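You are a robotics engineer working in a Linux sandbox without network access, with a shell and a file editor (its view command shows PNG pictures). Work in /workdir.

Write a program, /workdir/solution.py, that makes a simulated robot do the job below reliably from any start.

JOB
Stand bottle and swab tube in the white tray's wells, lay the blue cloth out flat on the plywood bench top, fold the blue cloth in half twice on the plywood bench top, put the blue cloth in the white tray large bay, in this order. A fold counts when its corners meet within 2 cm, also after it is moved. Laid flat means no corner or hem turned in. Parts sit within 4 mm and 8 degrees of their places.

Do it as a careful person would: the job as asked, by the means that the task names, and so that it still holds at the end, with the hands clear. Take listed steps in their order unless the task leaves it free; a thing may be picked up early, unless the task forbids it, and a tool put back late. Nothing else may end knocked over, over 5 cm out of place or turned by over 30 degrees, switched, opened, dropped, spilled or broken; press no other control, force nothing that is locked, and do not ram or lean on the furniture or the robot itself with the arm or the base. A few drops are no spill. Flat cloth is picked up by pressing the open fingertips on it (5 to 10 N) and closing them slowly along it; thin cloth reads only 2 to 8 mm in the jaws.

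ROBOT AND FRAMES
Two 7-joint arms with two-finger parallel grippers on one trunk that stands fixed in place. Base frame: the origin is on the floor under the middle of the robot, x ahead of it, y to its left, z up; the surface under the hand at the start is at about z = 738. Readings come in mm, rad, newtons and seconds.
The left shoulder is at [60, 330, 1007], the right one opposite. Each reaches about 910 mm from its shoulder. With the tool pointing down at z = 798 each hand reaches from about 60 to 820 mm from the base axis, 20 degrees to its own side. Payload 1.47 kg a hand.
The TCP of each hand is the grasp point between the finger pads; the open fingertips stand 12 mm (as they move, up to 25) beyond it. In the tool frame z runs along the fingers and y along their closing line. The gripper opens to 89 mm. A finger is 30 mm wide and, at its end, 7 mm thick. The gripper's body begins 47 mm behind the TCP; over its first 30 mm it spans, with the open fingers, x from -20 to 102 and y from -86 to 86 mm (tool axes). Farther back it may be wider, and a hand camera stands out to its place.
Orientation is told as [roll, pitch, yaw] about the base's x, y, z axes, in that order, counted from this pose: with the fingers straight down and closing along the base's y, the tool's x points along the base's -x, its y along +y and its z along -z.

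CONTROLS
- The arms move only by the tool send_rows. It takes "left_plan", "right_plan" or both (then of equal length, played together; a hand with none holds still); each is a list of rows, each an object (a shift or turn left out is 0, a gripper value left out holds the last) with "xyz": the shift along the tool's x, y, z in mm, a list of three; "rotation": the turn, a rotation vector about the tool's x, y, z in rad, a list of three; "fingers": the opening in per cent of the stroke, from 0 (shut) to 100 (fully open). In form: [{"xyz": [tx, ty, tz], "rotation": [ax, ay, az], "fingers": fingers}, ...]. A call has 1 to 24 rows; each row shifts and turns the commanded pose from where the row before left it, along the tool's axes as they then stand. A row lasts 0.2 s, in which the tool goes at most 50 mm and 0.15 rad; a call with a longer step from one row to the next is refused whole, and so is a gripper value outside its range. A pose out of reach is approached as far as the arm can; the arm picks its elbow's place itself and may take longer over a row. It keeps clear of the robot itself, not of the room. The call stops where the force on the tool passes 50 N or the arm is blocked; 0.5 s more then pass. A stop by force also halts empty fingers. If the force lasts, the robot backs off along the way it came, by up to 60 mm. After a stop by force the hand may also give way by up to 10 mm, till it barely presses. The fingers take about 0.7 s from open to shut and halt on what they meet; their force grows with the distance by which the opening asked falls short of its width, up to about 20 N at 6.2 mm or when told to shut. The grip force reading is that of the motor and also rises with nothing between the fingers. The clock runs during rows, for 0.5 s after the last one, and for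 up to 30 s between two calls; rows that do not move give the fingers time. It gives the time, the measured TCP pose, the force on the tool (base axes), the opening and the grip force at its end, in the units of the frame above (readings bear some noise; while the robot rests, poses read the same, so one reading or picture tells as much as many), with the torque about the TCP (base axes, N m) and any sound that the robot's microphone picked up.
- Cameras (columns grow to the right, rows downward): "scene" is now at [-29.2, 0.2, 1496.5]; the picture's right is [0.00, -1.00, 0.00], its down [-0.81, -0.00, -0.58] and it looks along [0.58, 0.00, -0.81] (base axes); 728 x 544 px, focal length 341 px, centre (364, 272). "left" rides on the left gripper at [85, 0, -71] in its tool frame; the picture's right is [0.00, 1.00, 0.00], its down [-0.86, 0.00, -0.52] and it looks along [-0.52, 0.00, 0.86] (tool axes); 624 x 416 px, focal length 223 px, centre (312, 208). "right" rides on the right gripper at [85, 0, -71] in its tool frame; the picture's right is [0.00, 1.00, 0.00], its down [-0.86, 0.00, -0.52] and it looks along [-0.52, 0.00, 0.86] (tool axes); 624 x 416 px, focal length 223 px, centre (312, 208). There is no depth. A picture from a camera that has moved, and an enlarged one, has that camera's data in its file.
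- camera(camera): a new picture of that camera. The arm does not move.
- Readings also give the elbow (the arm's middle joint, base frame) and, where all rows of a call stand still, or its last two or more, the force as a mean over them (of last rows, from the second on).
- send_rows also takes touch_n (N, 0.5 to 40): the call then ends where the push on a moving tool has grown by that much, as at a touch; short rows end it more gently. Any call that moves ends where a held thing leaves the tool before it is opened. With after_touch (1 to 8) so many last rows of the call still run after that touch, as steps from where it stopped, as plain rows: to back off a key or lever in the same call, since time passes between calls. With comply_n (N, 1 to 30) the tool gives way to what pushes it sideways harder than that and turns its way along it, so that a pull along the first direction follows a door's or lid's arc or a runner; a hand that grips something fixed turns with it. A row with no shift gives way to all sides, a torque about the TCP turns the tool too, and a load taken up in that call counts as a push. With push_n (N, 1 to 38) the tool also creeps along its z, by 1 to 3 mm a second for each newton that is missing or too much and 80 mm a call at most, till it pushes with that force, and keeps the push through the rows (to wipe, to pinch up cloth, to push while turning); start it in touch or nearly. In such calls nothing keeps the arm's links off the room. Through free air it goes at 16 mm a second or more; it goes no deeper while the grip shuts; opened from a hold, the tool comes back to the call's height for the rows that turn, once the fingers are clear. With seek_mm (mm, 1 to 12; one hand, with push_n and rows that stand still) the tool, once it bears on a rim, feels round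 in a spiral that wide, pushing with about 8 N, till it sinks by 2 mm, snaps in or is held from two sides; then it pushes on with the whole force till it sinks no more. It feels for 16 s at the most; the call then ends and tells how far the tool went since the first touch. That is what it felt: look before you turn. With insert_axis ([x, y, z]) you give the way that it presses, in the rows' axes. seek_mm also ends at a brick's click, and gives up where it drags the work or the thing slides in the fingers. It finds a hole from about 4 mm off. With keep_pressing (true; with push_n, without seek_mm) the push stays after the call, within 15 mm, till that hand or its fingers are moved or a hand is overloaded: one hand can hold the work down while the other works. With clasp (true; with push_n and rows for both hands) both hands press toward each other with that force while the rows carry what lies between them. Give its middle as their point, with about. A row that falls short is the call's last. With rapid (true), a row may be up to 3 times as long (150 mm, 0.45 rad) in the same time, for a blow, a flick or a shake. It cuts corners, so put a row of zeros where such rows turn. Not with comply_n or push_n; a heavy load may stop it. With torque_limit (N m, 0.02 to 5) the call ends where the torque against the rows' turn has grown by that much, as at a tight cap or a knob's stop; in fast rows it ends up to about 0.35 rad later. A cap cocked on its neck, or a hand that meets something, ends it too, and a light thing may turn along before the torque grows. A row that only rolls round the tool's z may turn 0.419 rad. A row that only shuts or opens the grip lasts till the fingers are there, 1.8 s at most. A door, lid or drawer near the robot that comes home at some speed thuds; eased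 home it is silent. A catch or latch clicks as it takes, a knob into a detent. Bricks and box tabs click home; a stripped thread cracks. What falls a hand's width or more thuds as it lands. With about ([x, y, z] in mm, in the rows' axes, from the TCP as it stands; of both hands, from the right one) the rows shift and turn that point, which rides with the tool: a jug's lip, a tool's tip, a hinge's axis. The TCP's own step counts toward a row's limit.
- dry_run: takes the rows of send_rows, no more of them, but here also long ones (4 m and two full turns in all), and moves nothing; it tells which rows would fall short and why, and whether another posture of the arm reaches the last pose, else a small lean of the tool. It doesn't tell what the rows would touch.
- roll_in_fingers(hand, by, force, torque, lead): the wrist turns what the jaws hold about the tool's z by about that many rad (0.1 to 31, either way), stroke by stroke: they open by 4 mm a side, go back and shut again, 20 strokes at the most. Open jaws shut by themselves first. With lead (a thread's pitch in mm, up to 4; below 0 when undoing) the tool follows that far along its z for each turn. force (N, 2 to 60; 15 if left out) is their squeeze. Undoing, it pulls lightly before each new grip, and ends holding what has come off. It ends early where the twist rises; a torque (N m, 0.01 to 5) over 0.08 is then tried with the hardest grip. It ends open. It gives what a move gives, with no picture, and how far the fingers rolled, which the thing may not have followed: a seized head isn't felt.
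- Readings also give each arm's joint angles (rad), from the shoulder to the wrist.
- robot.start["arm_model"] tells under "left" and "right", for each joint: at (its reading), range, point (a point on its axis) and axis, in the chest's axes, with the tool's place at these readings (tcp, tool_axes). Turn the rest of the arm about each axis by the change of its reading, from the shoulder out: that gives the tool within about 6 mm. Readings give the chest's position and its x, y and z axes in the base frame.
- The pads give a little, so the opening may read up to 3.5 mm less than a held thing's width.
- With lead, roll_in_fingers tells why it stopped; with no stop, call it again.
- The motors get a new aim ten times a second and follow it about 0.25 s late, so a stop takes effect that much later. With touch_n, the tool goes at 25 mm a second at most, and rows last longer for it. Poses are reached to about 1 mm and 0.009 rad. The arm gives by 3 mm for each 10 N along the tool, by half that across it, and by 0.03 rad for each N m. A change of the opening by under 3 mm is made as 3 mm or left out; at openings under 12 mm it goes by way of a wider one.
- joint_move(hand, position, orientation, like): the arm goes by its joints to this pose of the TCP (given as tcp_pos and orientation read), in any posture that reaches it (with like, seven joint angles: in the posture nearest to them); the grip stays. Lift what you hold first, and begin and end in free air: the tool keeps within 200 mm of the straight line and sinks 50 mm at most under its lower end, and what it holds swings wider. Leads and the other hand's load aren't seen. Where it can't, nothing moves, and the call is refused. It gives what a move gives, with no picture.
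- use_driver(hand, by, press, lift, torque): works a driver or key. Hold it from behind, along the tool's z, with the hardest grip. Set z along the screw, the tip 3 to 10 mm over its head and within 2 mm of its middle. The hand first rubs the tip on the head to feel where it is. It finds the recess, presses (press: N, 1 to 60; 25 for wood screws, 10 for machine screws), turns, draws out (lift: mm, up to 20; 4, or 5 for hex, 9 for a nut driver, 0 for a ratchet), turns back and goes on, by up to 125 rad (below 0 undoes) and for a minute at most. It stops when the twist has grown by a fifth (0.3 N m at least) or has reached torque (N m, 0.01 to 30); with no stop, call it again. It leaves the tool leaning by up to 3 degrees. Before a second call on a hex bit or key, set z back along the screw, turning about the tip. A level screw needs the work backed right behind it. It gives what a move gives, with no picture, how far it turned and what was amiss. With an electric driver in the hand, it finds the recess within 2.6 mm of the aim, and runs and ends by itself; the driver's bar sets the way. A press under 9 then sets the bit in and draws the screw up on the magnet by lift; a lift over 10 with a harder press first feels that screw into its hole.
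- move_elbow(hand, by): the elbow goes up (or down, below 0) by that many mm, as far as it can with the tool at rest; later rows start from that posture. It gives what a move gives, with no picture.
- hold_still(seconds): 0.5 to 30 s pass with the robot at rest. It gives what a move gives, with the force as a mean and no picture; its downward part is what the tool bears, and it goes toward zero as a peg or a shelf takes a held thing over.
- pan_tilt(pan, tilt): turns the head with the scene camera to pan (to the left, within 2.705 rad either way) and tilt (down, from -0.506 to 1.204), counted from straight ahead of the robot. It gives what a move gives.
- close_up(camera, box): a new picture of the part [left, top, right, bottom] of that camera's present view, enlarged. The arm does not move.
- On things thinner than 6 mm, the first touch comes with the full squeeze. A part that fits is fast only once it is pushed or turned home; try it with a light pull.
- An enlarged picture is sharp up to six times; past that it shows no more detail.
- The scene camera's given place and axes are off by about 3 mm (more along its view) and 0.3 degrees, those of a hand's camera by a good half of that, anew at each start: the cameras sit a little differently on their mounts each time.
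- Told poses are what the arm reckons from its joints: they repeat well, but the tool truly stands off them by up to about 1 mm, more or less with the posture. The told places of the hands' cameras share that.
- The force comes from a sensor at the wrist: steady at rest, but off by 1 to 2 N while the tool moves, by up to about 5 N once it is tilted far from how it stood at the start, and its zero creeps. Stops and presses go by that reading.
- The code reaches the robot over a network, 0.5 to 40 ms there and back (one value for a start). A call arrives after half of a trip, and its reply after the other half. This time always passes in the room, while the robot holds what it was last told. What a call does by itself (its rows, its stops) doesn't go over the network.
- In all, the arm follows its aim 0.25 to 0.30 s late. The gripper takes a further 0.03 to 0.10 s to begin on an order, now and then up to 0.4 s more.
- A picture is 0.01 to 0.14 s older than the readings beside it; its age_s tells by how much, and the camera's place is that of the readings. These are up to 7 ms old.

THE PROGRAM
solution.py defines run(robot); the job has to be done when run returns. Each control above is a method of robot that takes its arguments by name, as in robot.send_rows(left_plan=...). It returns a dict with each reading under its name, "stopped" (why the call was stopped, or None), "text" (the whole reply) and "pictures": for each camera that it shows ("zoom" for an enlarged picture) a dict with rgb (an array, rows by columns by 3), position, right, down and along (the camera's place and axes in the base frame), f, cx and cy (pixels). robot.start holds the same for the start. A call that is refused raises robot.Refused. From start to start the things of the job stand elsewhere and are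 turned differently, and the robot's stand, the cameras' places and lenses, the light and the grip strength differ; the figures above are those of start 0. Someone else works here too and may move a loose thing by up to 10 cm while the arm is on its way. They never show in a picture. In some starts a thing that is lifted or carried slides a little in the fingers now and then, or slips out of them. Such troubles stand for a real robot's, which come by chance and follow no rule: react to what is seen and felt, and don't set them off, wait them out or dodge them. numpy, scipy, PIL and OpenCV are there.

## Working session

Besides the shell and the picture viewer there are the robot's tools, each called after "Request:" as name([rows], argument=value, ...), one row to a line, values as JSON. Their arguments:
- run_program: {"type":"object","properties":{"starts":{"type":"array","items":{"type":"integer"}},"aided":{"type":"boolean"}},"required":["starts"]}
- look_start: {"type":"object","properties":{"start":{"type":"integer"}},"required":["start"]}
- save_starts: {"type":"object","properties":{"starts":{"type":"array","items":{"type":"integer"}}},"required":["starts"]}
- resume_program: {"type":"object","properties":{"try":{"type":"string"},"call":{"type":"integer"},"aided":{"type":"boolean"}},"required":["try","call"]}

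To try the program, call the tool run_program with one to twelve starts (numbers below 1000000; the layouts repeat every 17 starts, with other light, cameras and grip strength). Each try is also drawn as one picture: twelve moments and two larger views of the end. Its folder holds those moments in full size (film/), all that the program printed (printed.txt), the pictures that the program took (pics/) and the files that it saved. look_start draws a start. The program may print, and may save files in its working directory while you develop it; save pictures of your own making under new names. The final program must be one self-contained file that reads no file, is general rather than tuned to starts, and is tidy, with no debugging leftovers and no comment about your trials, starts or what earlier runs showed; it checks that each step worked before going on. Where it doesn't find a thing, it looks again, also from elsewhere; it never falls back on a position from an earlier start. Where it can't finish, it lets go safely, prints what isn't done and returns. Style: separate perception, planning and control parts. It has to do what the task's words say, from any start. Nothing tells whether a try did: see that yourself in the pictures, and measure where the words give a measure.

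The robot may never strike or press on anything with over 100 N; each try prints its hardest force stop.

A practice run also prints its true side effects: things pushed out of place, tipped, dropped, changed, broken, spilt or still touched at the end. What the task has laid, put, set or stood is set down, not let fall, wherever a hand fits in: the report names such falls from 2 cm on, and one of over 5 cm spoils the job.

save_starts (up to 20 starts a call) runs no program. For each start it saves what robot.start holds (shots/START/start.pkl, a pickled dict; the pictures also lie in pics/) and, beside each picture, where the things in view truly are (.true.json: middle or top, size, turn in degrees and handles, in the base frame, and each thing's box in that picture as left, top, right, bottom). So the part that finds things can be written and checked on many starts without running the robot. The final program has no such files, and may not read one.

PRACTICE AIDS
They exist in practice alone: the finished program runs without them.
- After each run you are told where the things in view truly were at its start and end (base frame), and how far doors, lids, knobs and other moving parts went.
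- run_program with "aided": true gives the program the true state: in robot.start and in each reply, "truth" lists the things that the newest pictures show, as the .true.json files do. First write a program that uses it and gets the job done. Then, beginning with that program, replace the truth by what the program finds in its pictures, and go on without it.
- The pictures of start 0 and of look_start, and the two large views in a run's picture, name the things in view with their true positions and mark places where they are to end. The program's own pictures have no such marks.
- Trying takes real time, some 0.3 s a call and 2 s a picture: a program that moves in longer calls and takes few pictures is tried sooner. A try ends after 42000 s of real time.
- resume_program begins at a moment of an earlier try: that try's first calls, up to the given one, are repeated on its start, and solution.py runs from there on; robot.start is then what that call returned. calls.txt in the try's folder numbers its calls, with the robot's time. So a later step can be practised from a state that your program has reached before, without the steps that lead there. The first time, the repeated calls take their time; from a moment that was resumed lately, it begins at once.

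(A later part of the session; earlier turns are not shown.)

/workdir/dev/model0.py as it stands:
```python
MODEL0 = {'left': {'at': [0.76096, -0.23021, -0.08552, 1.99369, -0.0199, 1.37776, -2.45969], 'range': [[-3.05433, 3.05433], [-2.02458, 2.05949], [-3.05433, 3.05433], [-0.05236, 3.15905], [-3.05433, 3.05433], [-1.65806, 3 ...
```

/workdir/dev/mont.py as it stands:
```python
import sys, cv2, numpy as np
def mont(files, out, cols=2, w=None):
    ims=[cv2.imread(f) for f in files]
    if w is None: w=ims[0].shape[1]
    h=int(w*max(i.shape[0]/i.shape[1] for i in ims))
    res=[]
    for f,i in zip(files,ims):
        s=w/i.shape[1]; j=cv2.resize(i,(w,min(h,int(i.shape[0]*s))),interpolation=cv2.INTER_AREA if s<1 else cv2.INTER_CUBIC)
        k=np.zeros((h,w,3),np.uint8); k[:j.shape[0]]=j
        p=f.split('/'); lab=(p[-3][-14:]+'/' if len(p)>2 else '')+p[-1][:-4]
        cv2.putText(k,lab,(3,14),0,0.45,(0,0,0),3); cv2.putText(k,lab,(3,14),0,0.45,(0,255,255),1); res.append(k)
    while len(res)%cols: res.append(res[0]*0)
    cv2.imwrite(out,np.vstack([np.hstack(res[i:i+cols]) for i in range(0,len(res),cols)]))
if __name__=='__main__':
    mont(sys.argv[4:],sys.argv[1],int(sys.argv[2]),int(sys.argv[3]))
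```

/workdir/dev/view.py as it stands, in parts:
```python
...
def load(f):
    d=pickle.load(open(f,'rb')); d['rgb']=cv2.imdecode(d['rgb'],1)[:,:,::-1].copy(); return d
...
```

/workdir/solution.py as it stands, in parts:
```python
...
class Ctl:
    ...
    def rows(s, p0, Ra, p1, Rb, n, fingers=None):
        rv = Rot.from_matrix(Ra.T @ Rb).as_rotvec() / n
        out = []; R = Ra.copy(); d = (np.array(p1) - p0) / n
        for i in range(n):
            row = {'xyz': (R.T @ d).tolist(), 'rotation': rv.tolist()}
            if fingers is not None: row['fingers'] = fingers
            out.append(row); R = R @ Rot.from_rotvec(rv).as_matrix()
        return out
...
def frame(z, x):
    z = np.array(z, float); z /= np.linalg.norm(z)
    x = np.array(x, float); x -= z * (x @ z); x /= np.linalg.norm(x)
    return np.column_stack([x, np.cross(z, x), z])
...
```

View /workdir/tmp/a.png

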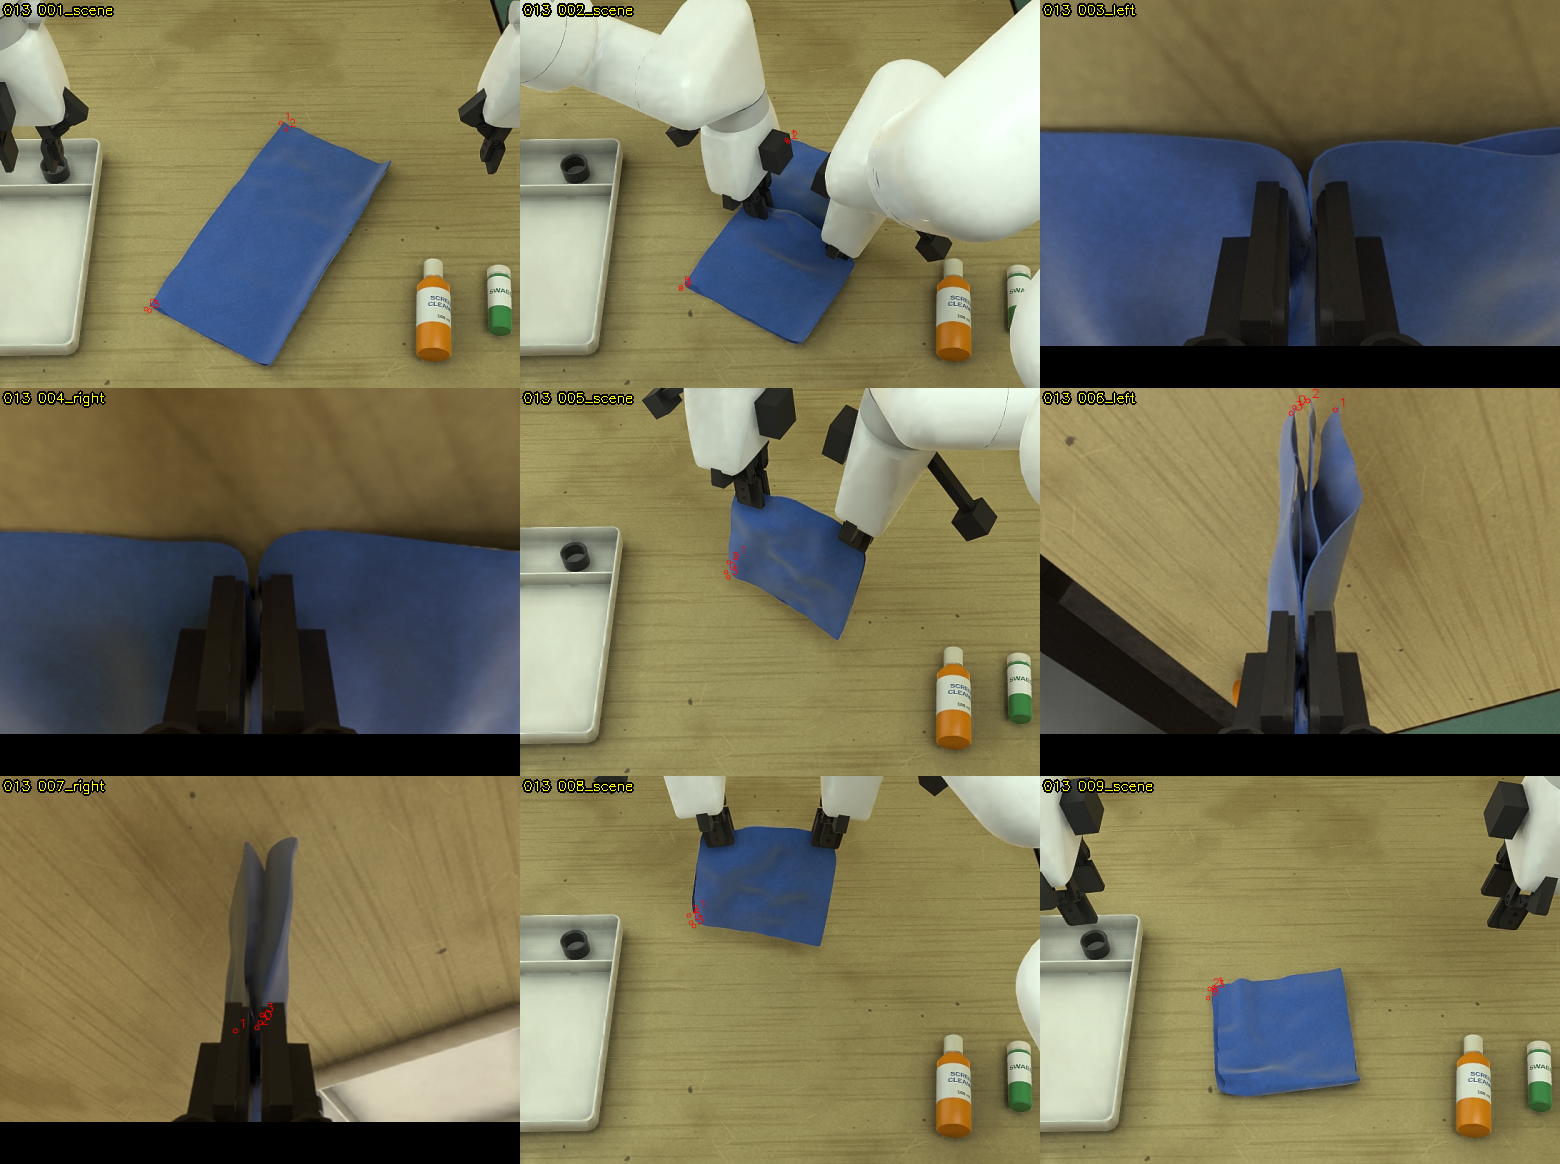

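```bash
cd /workdir; cat dev/model0.py | head -c 1800; echo; ls shots/0 shots/0/pics; python - <<'E'
import json,glob,numpy as np,pickle
print(open(glob.glob('shots/0/pics/*scene.true.json')[0]).read()[:2500])
for s in range(17):
    T=json.load(open(glob.glob(f'shots/{s}/pics/*scene.true.json')[0]))
    T=T if isinstance(T,list) else T['things']
    o={}
    for t in T: o[t['name']]=t
    def g(k):
        t=[v for n,v in o.items() if k in n]
        return t[0] if t else None
    b=g('bench');bay=g('large bay');bo=g('bottle');tu=g('tube');c=g('cloth')
    p=lambda t:(np.array(t.get('middle',t.get('top'))).astype(int).tolist(), t.get('turn_deg',t.get('turn'))) if t else None
    print(s,'bench',p(b),'bay',p(bay),'bot',p(bo),'tube',p(tu),'cloth',p(c)[0])
E
```

```text
MODEL0 = {'left': {'at': [0.76096, -0.23021, -0.08552, 1.99369, -0.0199, 1.37776, -2.45969], 'range': [[-3.05433, 3.05433], [-2.02458, 2.05949], [-3.05433, 3.05433], [-0.05236, 3.15905], [-3.05433, 3.05433], [-1.65806, 3.10669], [-3.05433, 3.05433]], 'point': [[60.0, 330.0, 0.0], [60.0, 330.0, 0.0], [11.6, 376.1, 285.3], [51.6, 344.2, 297.2], [325.1, 124.3, 307.4], [325.1, 124.3, 307.4], [384.1, 76.5, 210.4]], 'axis': [[0.0, 0.0, -1.0], [0.6896, 0.7242, 0.0], [0.1653, -0.1574, -0.9736], [0.6268, 0.7789, -0.0195], [-0.7622, 0.6182, 0.1922], [0.6299, 0.7767, 0.0], [0.0003, -0.0002, 1.0]], 'slides': [False, False, False, False, False, False, False], 'tcp': [384.1, 76.5, 60.6], 'tool_axes': [[-1.0, -0.0005, 0.0003], [-0.0005, 1.0, 0.0002], [-0.0003, 0.0002, -1.0]]}, 'right': {'at': [1.4872, -0.70843, -0.91612, 2.03139, -0.54332, 1.58668, -2.44451], 'range': [[-3.05433, 3.05433], [-2.02458, 2.05949], [-3.05433, 3.05433], [-0.05236, 3.15905], [-3.05433, 3.05433], [-1.65806, 3.10669], [-3.05433, 3.05433]], 'point':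 [[60.0, -330.0, 0.0], [60.0, -330.0, 0.0], [44.1, -520.0, 222.5], [87.6, -499.2, 243.3], [375.1, -310.9, 315.6], [375.1, -310.9, 315.6], [433.5, -262.1, 218.7]], 'axis': [[0.0, 0.0, 1.0], [-0.9965, 0.0835, 0.0], [-0.0543, -0.6483, 0.7594], [-0.5564, 0.6512, 0.5161], [0.7669, 0.6416, 0.0173], [-0.6417, 0.767, -0.0008], [0.0016, 0.0003, -1.0]], 'slides': [False, False, False, False, False, False, False], 'tcp': [433.8, -262.1, 68.9], 'tool_axes': [[-1.0, 0.0004, -0.0016], [0.0004, 1.0, 0.0003], [0.0016, 0.0003, -1.0]]}}

shots/0:
pics
start.pkl

shots/0/pics:
000_left.json
000_left.png
000_left.true.json
000_right.json
000_right.png
000_right.true.json
000_scene.json
000_scene.png
000_scene.true.json
{"time_s": 0.0, "things": [{"name": "orange cleaner bottle", "centre": [381.0, -198.0, 757.0], "size": [37.0, 37.0, 121.0], "yaw": -98.0, "tilt": 90, "foot_top_z": [738.0, 776.0], "box": [438, 289, 454, 337]}, {"name": "green swab tube", "centre": [392.0, -288.0, 751.0], "size": [26.0, 26.0, 82.0], "yaw": -100.0, "tilt": 90, "foot_top_z": [738.0, 765.0], "box": [475, 293, 487, 326]}, {"name": "blue cloth", "centre": [565.0, -233.0, 760.0], "corners": [[501.0, -145.0, 750.0], [493.0, -328.0, 752.0], [686.0, -295.0, 739.0], [611.0, -174.0, 756.0]], "top_z": 804.0, "own_corners": [[686.0, -295.0, 739.0], [641.0, -213.0, 739.0], [492.0, -171.0, 742.0], [517.0, -290.0, 759.0]], "lies_open": 0.27, "box": [413, 225, 489, 289]}, {"name": "plywood bench top", "top": [669.0, 214.0, 738.0], "size": [1200.0, 790.0], "yaw": -89.0}, {"name": "white tray large bay", "top": [434.0, 308.0, 742.0], "size": [219.0, 223.0], "yaw": -89.0}, {"name": "white cleaning tray", "centre": [471.0, 309.0, 753.0], "size": [224.0, 303.0, 29.0], "yaw": -89.0, "tilt": 0, "foot_top_z": [738.0, 768.0], "box": [189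, 234, 297, 336]}]}Traceback (most recent call last):
  File "<stdin>", line 13, in <module>
  File "<stdin>", line 12, in <lambda>
TypeError: int() argument must be a string, a bytes-like object or a real number, not 'NoneType'
```

```bash
cd /workdir; python - <<'E'
import json,glob,numpy as np,pickle
for s in range(17):
    T=json.load(open(glob.glob(f'shots/{s}/pics/*scene.true.json')[0]))['things']
    o={t['name']:t for t in T}
    def g(k):
        t=[v for n,v in o.items() if k in n]
        return t[0] if t else None
    b=g('bench');bay=g('large bay');bo=g('bottle');tu=g('tube');c=g('cloth')
    p=lambda t:(np.array(t.get('centre',t.get('top'))).astype(int).tolist()[:2], t.get('yaw')) if t else None
    a=np.radians(b['yaw']+90); fw=np.array([np.cos(a),np.sin(a)]); lf=np.array([-fw[1],fw[0]])
    bc=np.array(b['top'][:2]); 
    ty=(np.array(bay['top'][:2])-bc)@lf; tx=(np.array(bay['top'][:2])-bc)@fw+395
    print(s,'bench',p(b),'bay',p(bay),'gap %.0f'%(ty-112+600),'bayfront %.0f'%tx,'reach %.0f'%np.hypot(bay['top'][0]+90-60,bay['top'][1]-60+330),'bot',p(bo),'tube',p(tu),'cloth',p(c)[0], 'front@0 %.0f'%((bc@fw-395)/fw[0]))
E
python dev/mont.py tmp/a.png 4 480 $(for i in 1 2 3 4 5 6 7 8 9 10 11 12; do echo shots/$i/pics/000_scene.png; done)
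```

```text
0 bench ([669, 214], -89.0) bay ([434, 308], -89.0) gap 586 bayfront 162 reach 741 bot ([381, -198], -98.0) tube ([392, -288], -100.0) cloth [565, -233] front@0 278
1 bench ([752, 98], -96.0) bay ([532, 220], -96.0) gap 586 bayfront 163 reach 746 bot ([436, -287], -100.0) tube ([441, -367], -106.0) cloth [597, -334] front@0 345
2 bench ([659, 296], -86.0) bay ([421, 378], -86.0) gap 586 bayfront 163 reach 789 bot ([427, -161], -85.0) tube ([424, -218], -91.0) cloth [579, -156] front@0 284
3 bench ([625, 218], -93.0) bay ([399, 332], -93.0) gap 590 bayfront 163 reach 739 bot ([358, -181], -83.0) tube ([299, -245], -83.0) cloth [484, -222] front@0 218
4 bench ([735, 262], -99.0) bay ([522, 398], -99.0) gap 589 bayfront 163 reach 867 bot ([358, -93], -111.0) tube ([397, -184], -67.0) cloth [552, -158] front@0 294
5 bench ([694, 213], -92.0) bay ([467, 321], -92.0) gap 588 bayfront 164 reach 772 bot ([419, -183], -96.0) tube ([418, -252], -100.0) cloth [567, -228] front@0 291
6 bench ([723, 304], -84.0) bay ([482, 379], -84.0) gap 588 bayfront 163 reach 827 bot ([508, -157], -86.0) tube ([486, -221], -71.0) cloth [656, -151] front@0 358
7 bench ([716, 290], -87.0) bay ([479, 379], -87.0) gap 589 bayfront 163 reach 825 bot ([447, -130], -78.0) tube ([469, -234], -100.0) cloth [622, -159] front@0 336
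8 bench ([624, 234], -81.0) bay ([379, 295], -81.0) gap 587 bayfront 163 reach 697 bot ([425, -215], -84.0) tube ([396, -309], -80.0) cloth [583, -224] front@0 261
9 bench ([683, 240], -94.0) bay ([458, 355], -94.0) gap 587 bayfront 163 reach 793 bot ([377, -159], -95.0) tube ([368, -230], -112.0) cloth [539, -197] front@0 270
10 bench ([648, 229], -83.0) bay ([406, 299], -83.0) gap 587 bayfront 163 reach 717 bot ([450, -218], -93.0) tube ([457, -297], -68.0) cloth [591, -226] front@0 278
11 bench ([711, 254], -91.0) bay ([482, 359], -91.0) gap 589 bayfront 164 reach 811 bot ([392, -150], -71.0) tube ([392, -240], -106.0) cloth [588, -188] front@0 312
12 bench ([690, 303], -90.0) bay ([458, 402], -90.0) gap 587 bayfront 163 reach 830 bot ([410, -111], -80.0) tube ([390, -213], -63.0) cloth [579, -142] front@0 295
13 bench ([658, 326], -78.0) bay ([410, 375], -78.0) gap 587 bayfront 163 reach 781 bot ([476, -141], -92.0) tube ([454, -210], -75.0) cloth [639, -135] front@0 323
14 bench ([656, 233], -88.0) bay ([420, 324], -88.0) gap 587 bayfront 162 reach 745 bot ([352, -143], -85.0) tube ([388, -241], -87.0) cloth [559, -216] front@0 269
15 bench ([666, 281], -94.0) bay ([442, 399], -94.0) gap 590 bayfront 163 reach 819 bot ([358, -112], -103.0) tube ([355, -205], -83.0) cloth [518, -154] front@0 250
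16 bench ([631, 238], -85.0) bay ([391, 316], -85.0) gap 587 bayfront 163 reach 722 bot ([400, -189], -94.0) tube ([409, -248], -84.0) cloth [558, -215] front@0 255
```

View /workdir/tmp/a.png

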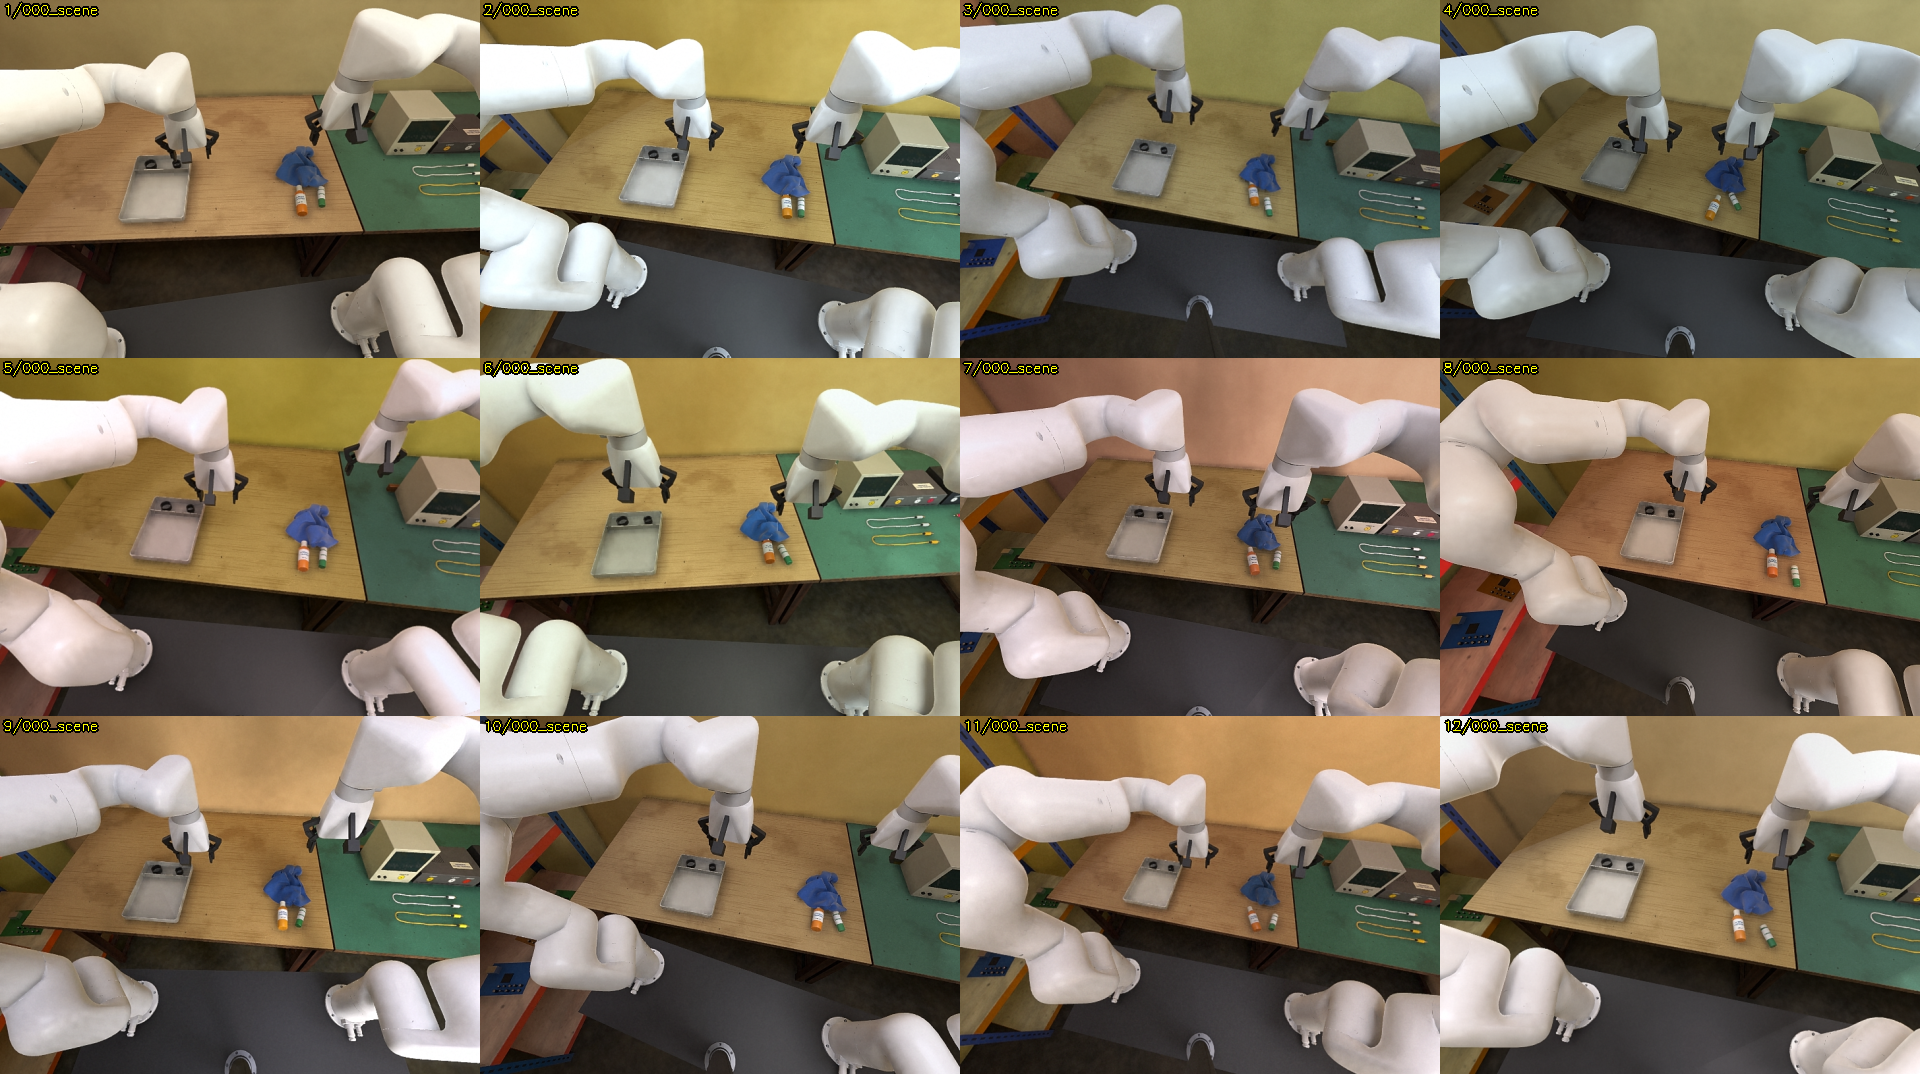

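```bash
mkdir -p /workdir/src; cd /workdir/src
cat > a_geometry.py <<'E'
"""Stands a bottle and a swab tube in a tray's wells, then spreads, folds and stows a cloth.

Parts: geometry, perception, planning, control, and the job that strings them together.
Lengths are in mm, angles in rad, places in the robot's base frame.
"""
import itertools
from collections import namedtuple

import cv2
import numpy as np
from scipy.optimize import least_squares, minimize
from scipy.spatial.transform import Rotation

# ======================================================================================
# Geometry
# ======================================================================================

UP = np.array([0.0, 0.0, 1.0])
AHEAD = np.array([1.0, 0.0, 0.0])
SIDE = {'left': 1, 'right': -1}
TOOL_AT_ZERO = np.diag([-1.0, 1.0, -1.0])
STROKE = 89.0
FINGER_HALF_WIDTH = 15.0

Pose = namedtuple('Pose', 'p R')


class Failure(Exception):
    """A step that cannot be done."""


def norm(v):
    return float(np.linalg.norm(v))


def unit(v):
    return np.asarray(v, float) / max(norm(v), 1e-9)


def level(v):
    """The horizontal unit vector along v."""
    return unit([v[0], v[1], 0.0])


def left_of(v):
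    return np.array([-v[1], v[0], 0.0])


def heading(angle):
    return np.array([np.cos(angle), np.sin(angle), 0.0])


def bearing(v):
    return float(np.arctan2(v[1], v[0]))


def wrap(angle):
    return (angle + np.pi) % (2 * np.pi) - np.pi


def at_height(p, z):
    return np.array([p[0], p[1], z], float)


def apart(a, b):
    """The horizontal distance between two points."""
    return float(np.hypot(a[0] - b[0], a[1] - b[1]))


def turn(vector):
    return cv2.Rodrigues(np.asarray(vector, float))[0]


def turn_vector(R):
    return Rotation.from_matrix(R).as_rotvec()


def tool_axes(along, camera_side):
    """Tool axes with the fingers pointing `along` and the camera toward `camera_side`."""
    z = unit(along)
    x = unit(camera_side - z * (camera_side @ z))
    return np.column_stack([x, np.cross(z, x), z])


def shifted(pose, shift):
    return Pose(pose.p + shift, pose.R)


def between(a, b, count):
    """`count` evenly spaced poses from after a up to b."""
    vector = turn_vector(a.R.T @ b.R)
    return [Pose(a.p + (b.p - a.p) * s, a.R @ turn(vector * s)) for s in np.arange(1, count + 1) / count]


def steps_between(a, b, step, angle):
    return max(1, int(np.ceil(max(norm(b.p - a.p) / step, norm(turn_vector(a.R.T @ b.R)) / angle))))


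def fingertip(opening):
    """How far the fingertips stand beyond the TCP at an opening."""
    return float(np.interp(opening, [0, 20, 40, 62, 89], [25.3, 26.0, 24.7, 21.2, 12.8]))


def finger_depth(R, opening):
    """How far the lowest edge of the fingers lies under the TCP."""
    return -R[2, 2] * fingertip(opening) + FINGER_HALF_WIDTH * abs(R[2, 0])

E
cat > c_arm.py <<'E'

# ======================================================================================
# Planning
# ======================================================================================

class ArmModel:
    """Kinematics of one arm: foresees which postures a path of the tool leads through."""

    def __init__(self, hand, model, chest):
        self.side = SIDE[hand]
        self.reference = np.array(model['at'])
        self.low, self.high = np.array(model['range']).T
        self.points = np.array(model['point']) + chest
        self.axes = np.array([unit(a) for a in model['axis']])
        self.cross = [np.cross(np.eye(3), a) for a in self.axes]
        self.cross2 = [k @ k for k in self.cross]
        u, _, vt = np.linalg.svd(np.array(model['tool_axes']).T)
        self.tool = Pose(np.array(model['tcp']) + chest, u @ vt)
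        self.shoulder = self.points[0]

    def forward(self, q):
        """The tool's pose, and a point and the axis of each joint."""
        R, t = np.eye(3), np.zeros(3)
        points, axes = np.empty((7, 3)), np.empty((7, 3))
        for i, angle in enumerate(q - self.reference):
            points[i], axes[i] = R @ self.points[i] + t, R @ self.axes[i]
            R = R + R @ (np.sin(angle) * self.cross[i] + (1 - np.cos(angle)) * self.cross2[i])
            t = points[i] - R @ self.points[i]
        return Pose(R @ self.tool.p + t, R @ self.tool.R), points, axes

    def solve(self, pose, q, like=None, rounds=8):
        """Joint angles for a pose, from q on, and the remaining error in mm."""
        for count in range(rounds):
            tool, points, axes = self.forward(q)
            error = np.r_[(pose.p - tool.p) / 300, cv2.Rodrigues(pose.R @ tool.R.T)[0].ravel()]
            jacobian = np.vstack([np.cross(axes, tool.p - points).T / 300, axes.T])
            inverse = jacobian.T @ np.linalg.inv(jacobian @ jacobian.T + 1e-3 * np.eye(6))
            change = inverse @ error
            if like is not None and count < rounds - 5:
                pull = (like - q) * [0.5, 0.1, 0.5, 0, 0, 0, 0]
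                change += pull - inverse @ (jacobian @ pull)
            largest = np.abs(change).max()
            q = np.clip(q + change / max(1, largest / 0.4), self.low + 0.04, self.high - 0.04)
            if largest < 3e-3:
                break
        return q, norm(error) * 300

    def strain(self, q):
        """Zero for an easy posture; over 1 near a joint's stop or with the arm stretched."""
        margin = np.minimum(q - self.low, self.high - q)
        margin[3] = min(q[3] - 0.35, self.high[3] - 0.25 - q[3])
        return float(np.sum(np.maximum(0, 1.3 - margin / 0.25) ** 2) + 4 * max(0, 0.1 - q[5])
                     + max(0, abs(q[2] - 0.6) - 0.7) + 0.3 * max(0, abs(q[4]) - 1.3))

    def track(self, q, poses):
        """The postures at the poses when the tool goes straight through them, and the worst strain."""
        last, postures, worst = self.forward(q)[0], [], 0.0
        for pose in poses:
            for part in between(last, pose, steps_between(last, pose, 90, 0.35)):
                q, error = self.solve(part, q)
                worst = max(worst, self.strain(q) + (10 + error if error > 2.5 else 0))
            last = pose
            postures.append(q)
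        return postures, worst

    def postures(self, pose):
        """The distinct elbow-up postures that reach a pose."""
        wrist = pose.p - 247 * pose.R[:, 2] - self.shoulder
        like = np.array([np.arctan2(-self.side * wrist[1], wrist[0]) - 0.6, 0.4, 0.6, 1.8, 0, 1.2, 0])
        found = []
        for twist, roll in itertools.product((0, 1.2, -1.2), (-2.2, 0, 2.2)):
            q, error = self.solve(pose, like + [0, 0, 0, 0, twist, 0, roll], like, 25)
            if error < 2 and all(np.abs(q - other).max() > 0.3 for other in found):
                found.append(q)
        return found

    def best_start(self, poses):
        """The posture at the first pose from which the rest is easiest, and that strain."""
        options = [(self.track(q, poses)[1], q) for q in self.postures(poses[0])]
        strain, q = min(options, key=lambda option: option[0], default=(np.inf, None))
        return q, strain

    def staging(self, pose, height):
        """A pose in free air at this height, over the given one and within easy reach."""
        wrist = at_height(pose.p, max(height, pose.p[2])) - 247 * pose.R[:, 2] - self.shoulder
        reach = np.sqrt(max(640 ** 2 - wrist[2] ** 2, 300 ** 2))
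        excess = max(0.0, norm(wrist[:2]) - reach)
        return Pose(at_height(pose.p, max(height, pose.p[2])) - level(wrist) * excess, pose.R)

E
cat > e_control.py <<'E'

# ======================================================================================
# Control
# ======================================================================================

class Body:
    """Moves the arms and takes pictures."""

    ROWS_PER_CALL = 24
    EASY = 0.8

    def __init__(self, robot):
        self.robot = robot
        self.readings = robot.start
        chest = np.array(robot.start['chest position'], float)
        self.arms = {hand: ArmModel(hand, robot.start['arm_model'][hand], chest) for hand in SIDE}
        self.table = NOMINAL_TABLE

    def pose(self, hand):
        angles = self.readings[hand + '_orientation']
        return Pose(np.array(self.readings[hand + '_tcp_pos'], float),
                    Rotation.from_euler('xyz', angles).as_matrix() @ TOOL_AT_ZERO)

    def joints(self, hand):
        return np.array(self.readings[hand + '_joint angles'], float)

    def opening(self, hand):
        return float(self.readings[hand + '_opening'])

    def force(self, hand):
        return np.array(self.readings[hand + '_wrist_force'], float)

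    def send(self, plans, **options):
        """Plays rows for one or both hands; returns why they were stopped, or None."""
        for first in range(0, len(next(iter(plans.values()))), self.ROWS_PER_CALL):
            part = {hand + '_plan': rows[first:first + self.ROWS_PER_CALL] for hand, rows in plans.items()}
            self.readings = self.robot.send_rows(**part, **options)
            if self.readings['stopped']:
                return self.readings['stopped']
        return None

    def follow(self, paths, step=45.0, opening=None, settle=0, **options):
        """Leads the hands together through their poses; an opening may be given for each pose."""
        last = {hand: self.pose(hand) for hand in paths}
        plans = {hand: [] for hand in paths}
        length = len(next(iter(paths.values())))
        openings = opening if isinstance(opening, list) else [opening] * length
        for index in range(length):
            count = max(steps_between(last[hand], paths[hand][index], step, 0.14) for hand in paths)
            for hand in paths:
                for pose in between(last[hand], paths[hand][index], count):
                    before = last[hand]
                    row = {'xyz': (before.R.T @ (pose.p - before.p)).tolist(),
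                           'rotation': turn_vector(before.R.T @ pose.R).tolist()}
                    if openings[index] is not None:
                        row['fingers'] = 100 * min(openings[index], STROKE) / STROKE
                    plans[hand].append(row)
                    last[hand] = pose
        return self.send({hand: rows + [{}] * settle for hand, rows in plans.items()}, **options)

    def move(self, hand, *poses, **options):
        return self.follow({hand: list(poses)}, **options)

    def grip(self, hands, opening, **options):
        return self.send({hand: [{'fingers': 100 * opening / STROKE}] for hand in hands}, **options)

    def rise(self, hands, height):
        """Lifts those hands that are lower to this height over the bench."""
        low = [hand for hand in hands if self.pose(hand).p[2] < self.table + height - 15]
        paths = {}
        for hand in low:
            pose = self.pose(hand)
            paths[hand] = [self.arms[hand].staging(pose, self.table + min(height, 160)),
                           self.arms[hand].staging(pose, self.table + height)]
        if paths:
            self.follow(paths)

    def swing(self, hand, pose, posture):
        """Changes an arm's posture by its joints, high over the bench."""
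        self.rise([hand], TRAVEL_HEIGHT)
        angles = Rotation.from_matrix(pose.R @ TOOL_AT_ZERO).as_euler('xyz')
        self.readings = self.robot.joint_move(hand=hand, position=pose.p.tolist(),
                                              orientation=angles.tolist(), like=posture.tolist())

    def prepare(self, hand, poses):
        """Gives the arm a posture from which it can go straight through all these poses."""
        arm = self.arms[hand]
        present = arm.track(self.joints(hand), poses)[1]
        if present > self.EASY:
            stage = arm.staging(poses[0], self.table + TRAVEL_HEIGHT)
            posture, strain = arm.best_start([stage] + poses)
            if strain < present - 0.2:
                self.swing(hand, stage, posture)

    def park(self, *hands):
        """Takes hands out to the sides, clear of the work and of the head camera's view."""
        paths = {}
        for hand in hands:
            pose = Pose(np.array([330.0, 480.0 * SIDE[hand], self.table + TRAVEL_HEIGHT]),
                        tool_axes(-UP, AHEAD - SIDE[hand] * left_of(AHEAD)))
            if norm(pose.p - self.pose(hand).p) > 30:
                paths[hand] = [pose]
        self.rise(list(paths), TRAVEL_HEIGHT)
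        for hand, poses in paths.items():
            self.prepare(hand, poses)
        if paths:
            self.follow(paths)

    def look(self, camera, box=None):
        if box is None:
            return self.robot.camera(camera=camera)['pictures'][camera]
        return self.robot.close_up(camera=camera, box=[int(round(v)) for v in box])['pictures']['zoom']

E
cat > z_dev.py <<'E'

# ---------------- dev harness
import pickle, time, traceback
np.set_printoptions(precision=1, suppress=True, linewidth=170)
class Spy:
    """Wraps the robot: saves pictures with the truth and logs calls."""
    def __init__(s, robot):
        s.r = robot; s.Refused = robot.Refused; s.k = 0; s.t0 = time.time(); s.truth = robot.start.get('truth'); s.calls = 0
        s.start = dict(robot.start); s.verbose = True; s.tag = ''
        if 'left_tcp_pos' not in s.start: s.start.update(robot.hold_still(seconds=0.5))
        s.start.setdefault('arm_model', MODEL0); s.start.setdefault('chest position', [0, 0, 1006.8])
        s.last = s.start; s.log = open('log.txt', 'w')
    def thing(s, key):
        for t in s.truth or []:
            if key in t['name']: return t
    def say(s, *a):
        print('[%6.1f %4.0f]' % (s.last.get('time', 0), time.time() - s.t0), *a); print('   >>', *a, file=s.log, flush=True)
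    def __getattr__(s, name):
        f = getattr(s.r, name)
        def call(**kw):
            t = time.time(); r = f(**kw); s.calls += 1
            if name in ('camera', 'close_up'):
                cam = kw['camera']; pic = r['pictures'][cam if name == 'camera' else 'zoom']; s.k += 1
                d = dict(pic); d['rgb'] = cv2.imencode('.png', pic['rgb'][:, :, ::-1])[1]
                d['truth'] = s.truth = r.get('truth'); d['state'] = {k: v for k, v in s.last.items() if k not in ('pictures', 'text', 'truth', 'arm_model')}
                d['table'] = getattr(getattr(s, 'body', None), 'table', None)
                pickle.dump(d, open('snap%03d_%s%s.pkl' % (s.k, cam, s.tag), 'wb'))
                print(s.calls, name, cam, 'snap', s.k, 'wall %.1f' % (time.time() - t), file=s.log, flush=True)
            elif 'left_tcp_pos' in r:
                s.last = r
                hands = [h for h in SIDE if h + '_plan' in kw or kw.get('hand') == h]
                print(s.calls, name, 't=%.1f wall %.1f' % (r['time'], time.time() - t), {k: (len(v) if k.endswith('plan') else v) for k, v in kw.items() if k not in ('like', 'orientation', 'position')}, (r['stopped'] or '')[:120], file=s.log)
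                for h in hands: print('      ', h, r[h + '_tcp_pos'], 'F', r[h + '_wrist_force'], 'o', r[h + '_opening'], r[h + '_grasp_force'], 'q', np.round(r[h + '_joint angles'], 1).tolist(), file=s.log)
                for l in r['text'].split('\n'):
                    if any(w in l for w in ('short', 'sound', 'thud', 'left the', 'slid', 'slip')) and 'none' not in l.lower(): print('       !', l[:260], file=s.log)
                s.log.flush()
            return r
        return call
E
cat > /workdir/dev/x1.py <<'E'
NOMINAL_TABLE = 738.0; TRAVEL_HEIGHT = 270.0
def run(robot):
    spy = Spy(robot); b = spy.body = Body(spy)
    spy.say('wall', time.time() % 10000, list(robot.start.keys()))
    b.park('left', 'right'); b.look('scene'); b.look('scene', [130, 150, 600, 400])
    bay = spy.thing('large bay'); tray = spy.thing('cleaning tray'); fw = heading(np.radians(bay['yaw'] + 90)); lf = left_of(fw)
    spot = np.array(bay['top']) - lf * 260 + fw * 30
    b.table = spy.thing('bench')['top'][2]
    R = tool_axes(-UP, heading(np.radians(-90)))
    wells = {'bottle': np.array(tray['centre']) + fw * 108 + lf * 45, 'tube': np.array(tray['centre']) + fw * 108 - lf * 45}
    for name in ('bottle', 'tube'):
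        b.look('scene', [130, 150, 600, 400]); t = spy.thing(name); d, _, L = t['size']; c = np.array(t['centre']); a = heading(np.radians(t['yaw'] + 90))
        phi = np.radians(50); Rg = tool_axes(-np.cos(phi) * UP - np.sin(phi) * a, UP)
        s = 0.6 * L if name == 'bottle' else 0.66 * L
        g = Pose(at_height(c + a * (s - L / 2), b.table + finger_depth(Rg, d) + 2.5), Rg)
        h = level(spot - b.arms['right'].shoulder)
        Rs = tool_axes(np.cos(phi) * h - np.sin(phi) * UP, -UP)
        foot = Rg.T @ (c - a * L / 2 - g.p)
        st = Pose(at_height(spot, b.table) - Rs @ foot, Rs)
        path = [shifted(g, UP * 130), g, shifted(g, UP * 80), shifted(st, UP * 30), st]
        b.prepare('right', path); spy.say('strain', b.arms['right'].track(b.joints('right'), path)[1])
        b.move('right', path[0], opening=d + 16); spy.tag = '_lying'; b.look('right')
        p0 = b.pose('right').p; b.send({'right': [{}]}); spy.say('settle', p0 - path[0].p, b.pose('right').p - path[0].p)
        b.move('right', shifted(g, UP * 40), step=30); b.look('right')
        b.move('right', g, step=12); b.grip(['right'], 0); spy.say('gripped', b.opening('right'), d)
        b.move('right', path[2], path[3]); spy.tag = '_held'; b.look('right'); spy.say(spy.thing(name)); b.look('scene', [250, 170, 490, 350])
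        b.move('right', shifted(st, UP * 8), step=15)
        spy.say(b.move('right', shifted(st, -UP * 8), step=3, touch_n=3), b.pose('right').p - st.p)
        b.grip(['right'], d + 8); b.grip(['right'], d + 30)
        b.move('right', shifted(st, -h * 60 + UP * 30), step=25); b.look('right'); b.park('right')
        spy.tag = '_standing'; b.look('scene', [130, 150, 600, 400]); t = spy.thing(name); spy.say(t, spot); c = np.array(t['centre'])
        R = tool_axes(-UP, -lf); hz = L - (35 if name == 'bottle' else 18)
        g = Pose(at_height(c, b.table + hz), R); w = Pose(at_height(wells[name], b.table + hz + 4), R)
        path = [shifted(g, UP * 110), g, shifted(g, UP * 50), shifted(w, UP * 50), w]
        b.prepare('left', path); b.move('left', shifted(w, UP * 110), opening=89); spy.tag = '_well'; b.look('left')
        b.move('left', path[0]); spy.tag = '_standing'; b.look('left')
        b.move('left', g, step=25, opening=d + 30, settle=1); b.look('left'); b.grip(['left'], 0)
        b.move('left', shifted(g, UP * 45), shifted(w, UP * 45), settle=1); spy.tag = '_over'; b.look('left'); spy.say(spy.thing(name)); b.look('scene', [130, 150, 400, 350])
        b.move('left', shifted(w, UP * 27), step=10)
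        spy.say(b.move('left', shifted(w, -UP * 5), step=4, touch_n=3), b.pose('left').p - w.p); b.look('left')
        if b.pose('left').p[2] - w.p[2] > 8:
            b.send({'left': [{}, {}]}, push_n=6, seek_mm=7); spy.say(b.readings['text'][:500], b.pose('left').p - w.p); b.look('left')
        b.grip(['left'], d + 20); b.move('left', shifted(b.pose('left'), UP * 110), opening=d + 30); spy.tag = '_in'; b.look('left'); spy.say(spy.thing(name), wells[name], spy.thing('cleaning tray'))
        b.park('left')
    b.look('scene', [130, 150, 600, 400]); spy.say('wall', time.time() % 10000)
E
cat > /workdir/dev/mk.sh <<'E'
cd /workdir; cat src/[a-y]_*.py dev/model0.py src/z_dev.py dev/$1.py > solution.py; python -m py_compile solution.py; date
E
cd /workdir; python -c "
import pickle; d=pickle.load(open('shots/0/start.pkl','rb')); print(d.keys())"; sh dev/mk.sh x1
```

```text
dict_keys(['stopped', 'text', 'time', 'left_tcp_pos', 'left_orientation', 'left_wrist_force', 'left_wrist_torque', 'left_opening', 'left_grasp_force', 'left_joint angles', 'left_elbow', 'right_tcp_pos', 'right_orientation', 'right_wrist_force', 'right_wrist_torque', 'right_opening', 'right_grasp_force', 'right_joint angles', 'right_elbow', 'chest position', 'chest axes', 'head pan, tilt', 'pictures', 'arm_model'])
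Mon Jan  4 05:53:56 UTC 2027
```

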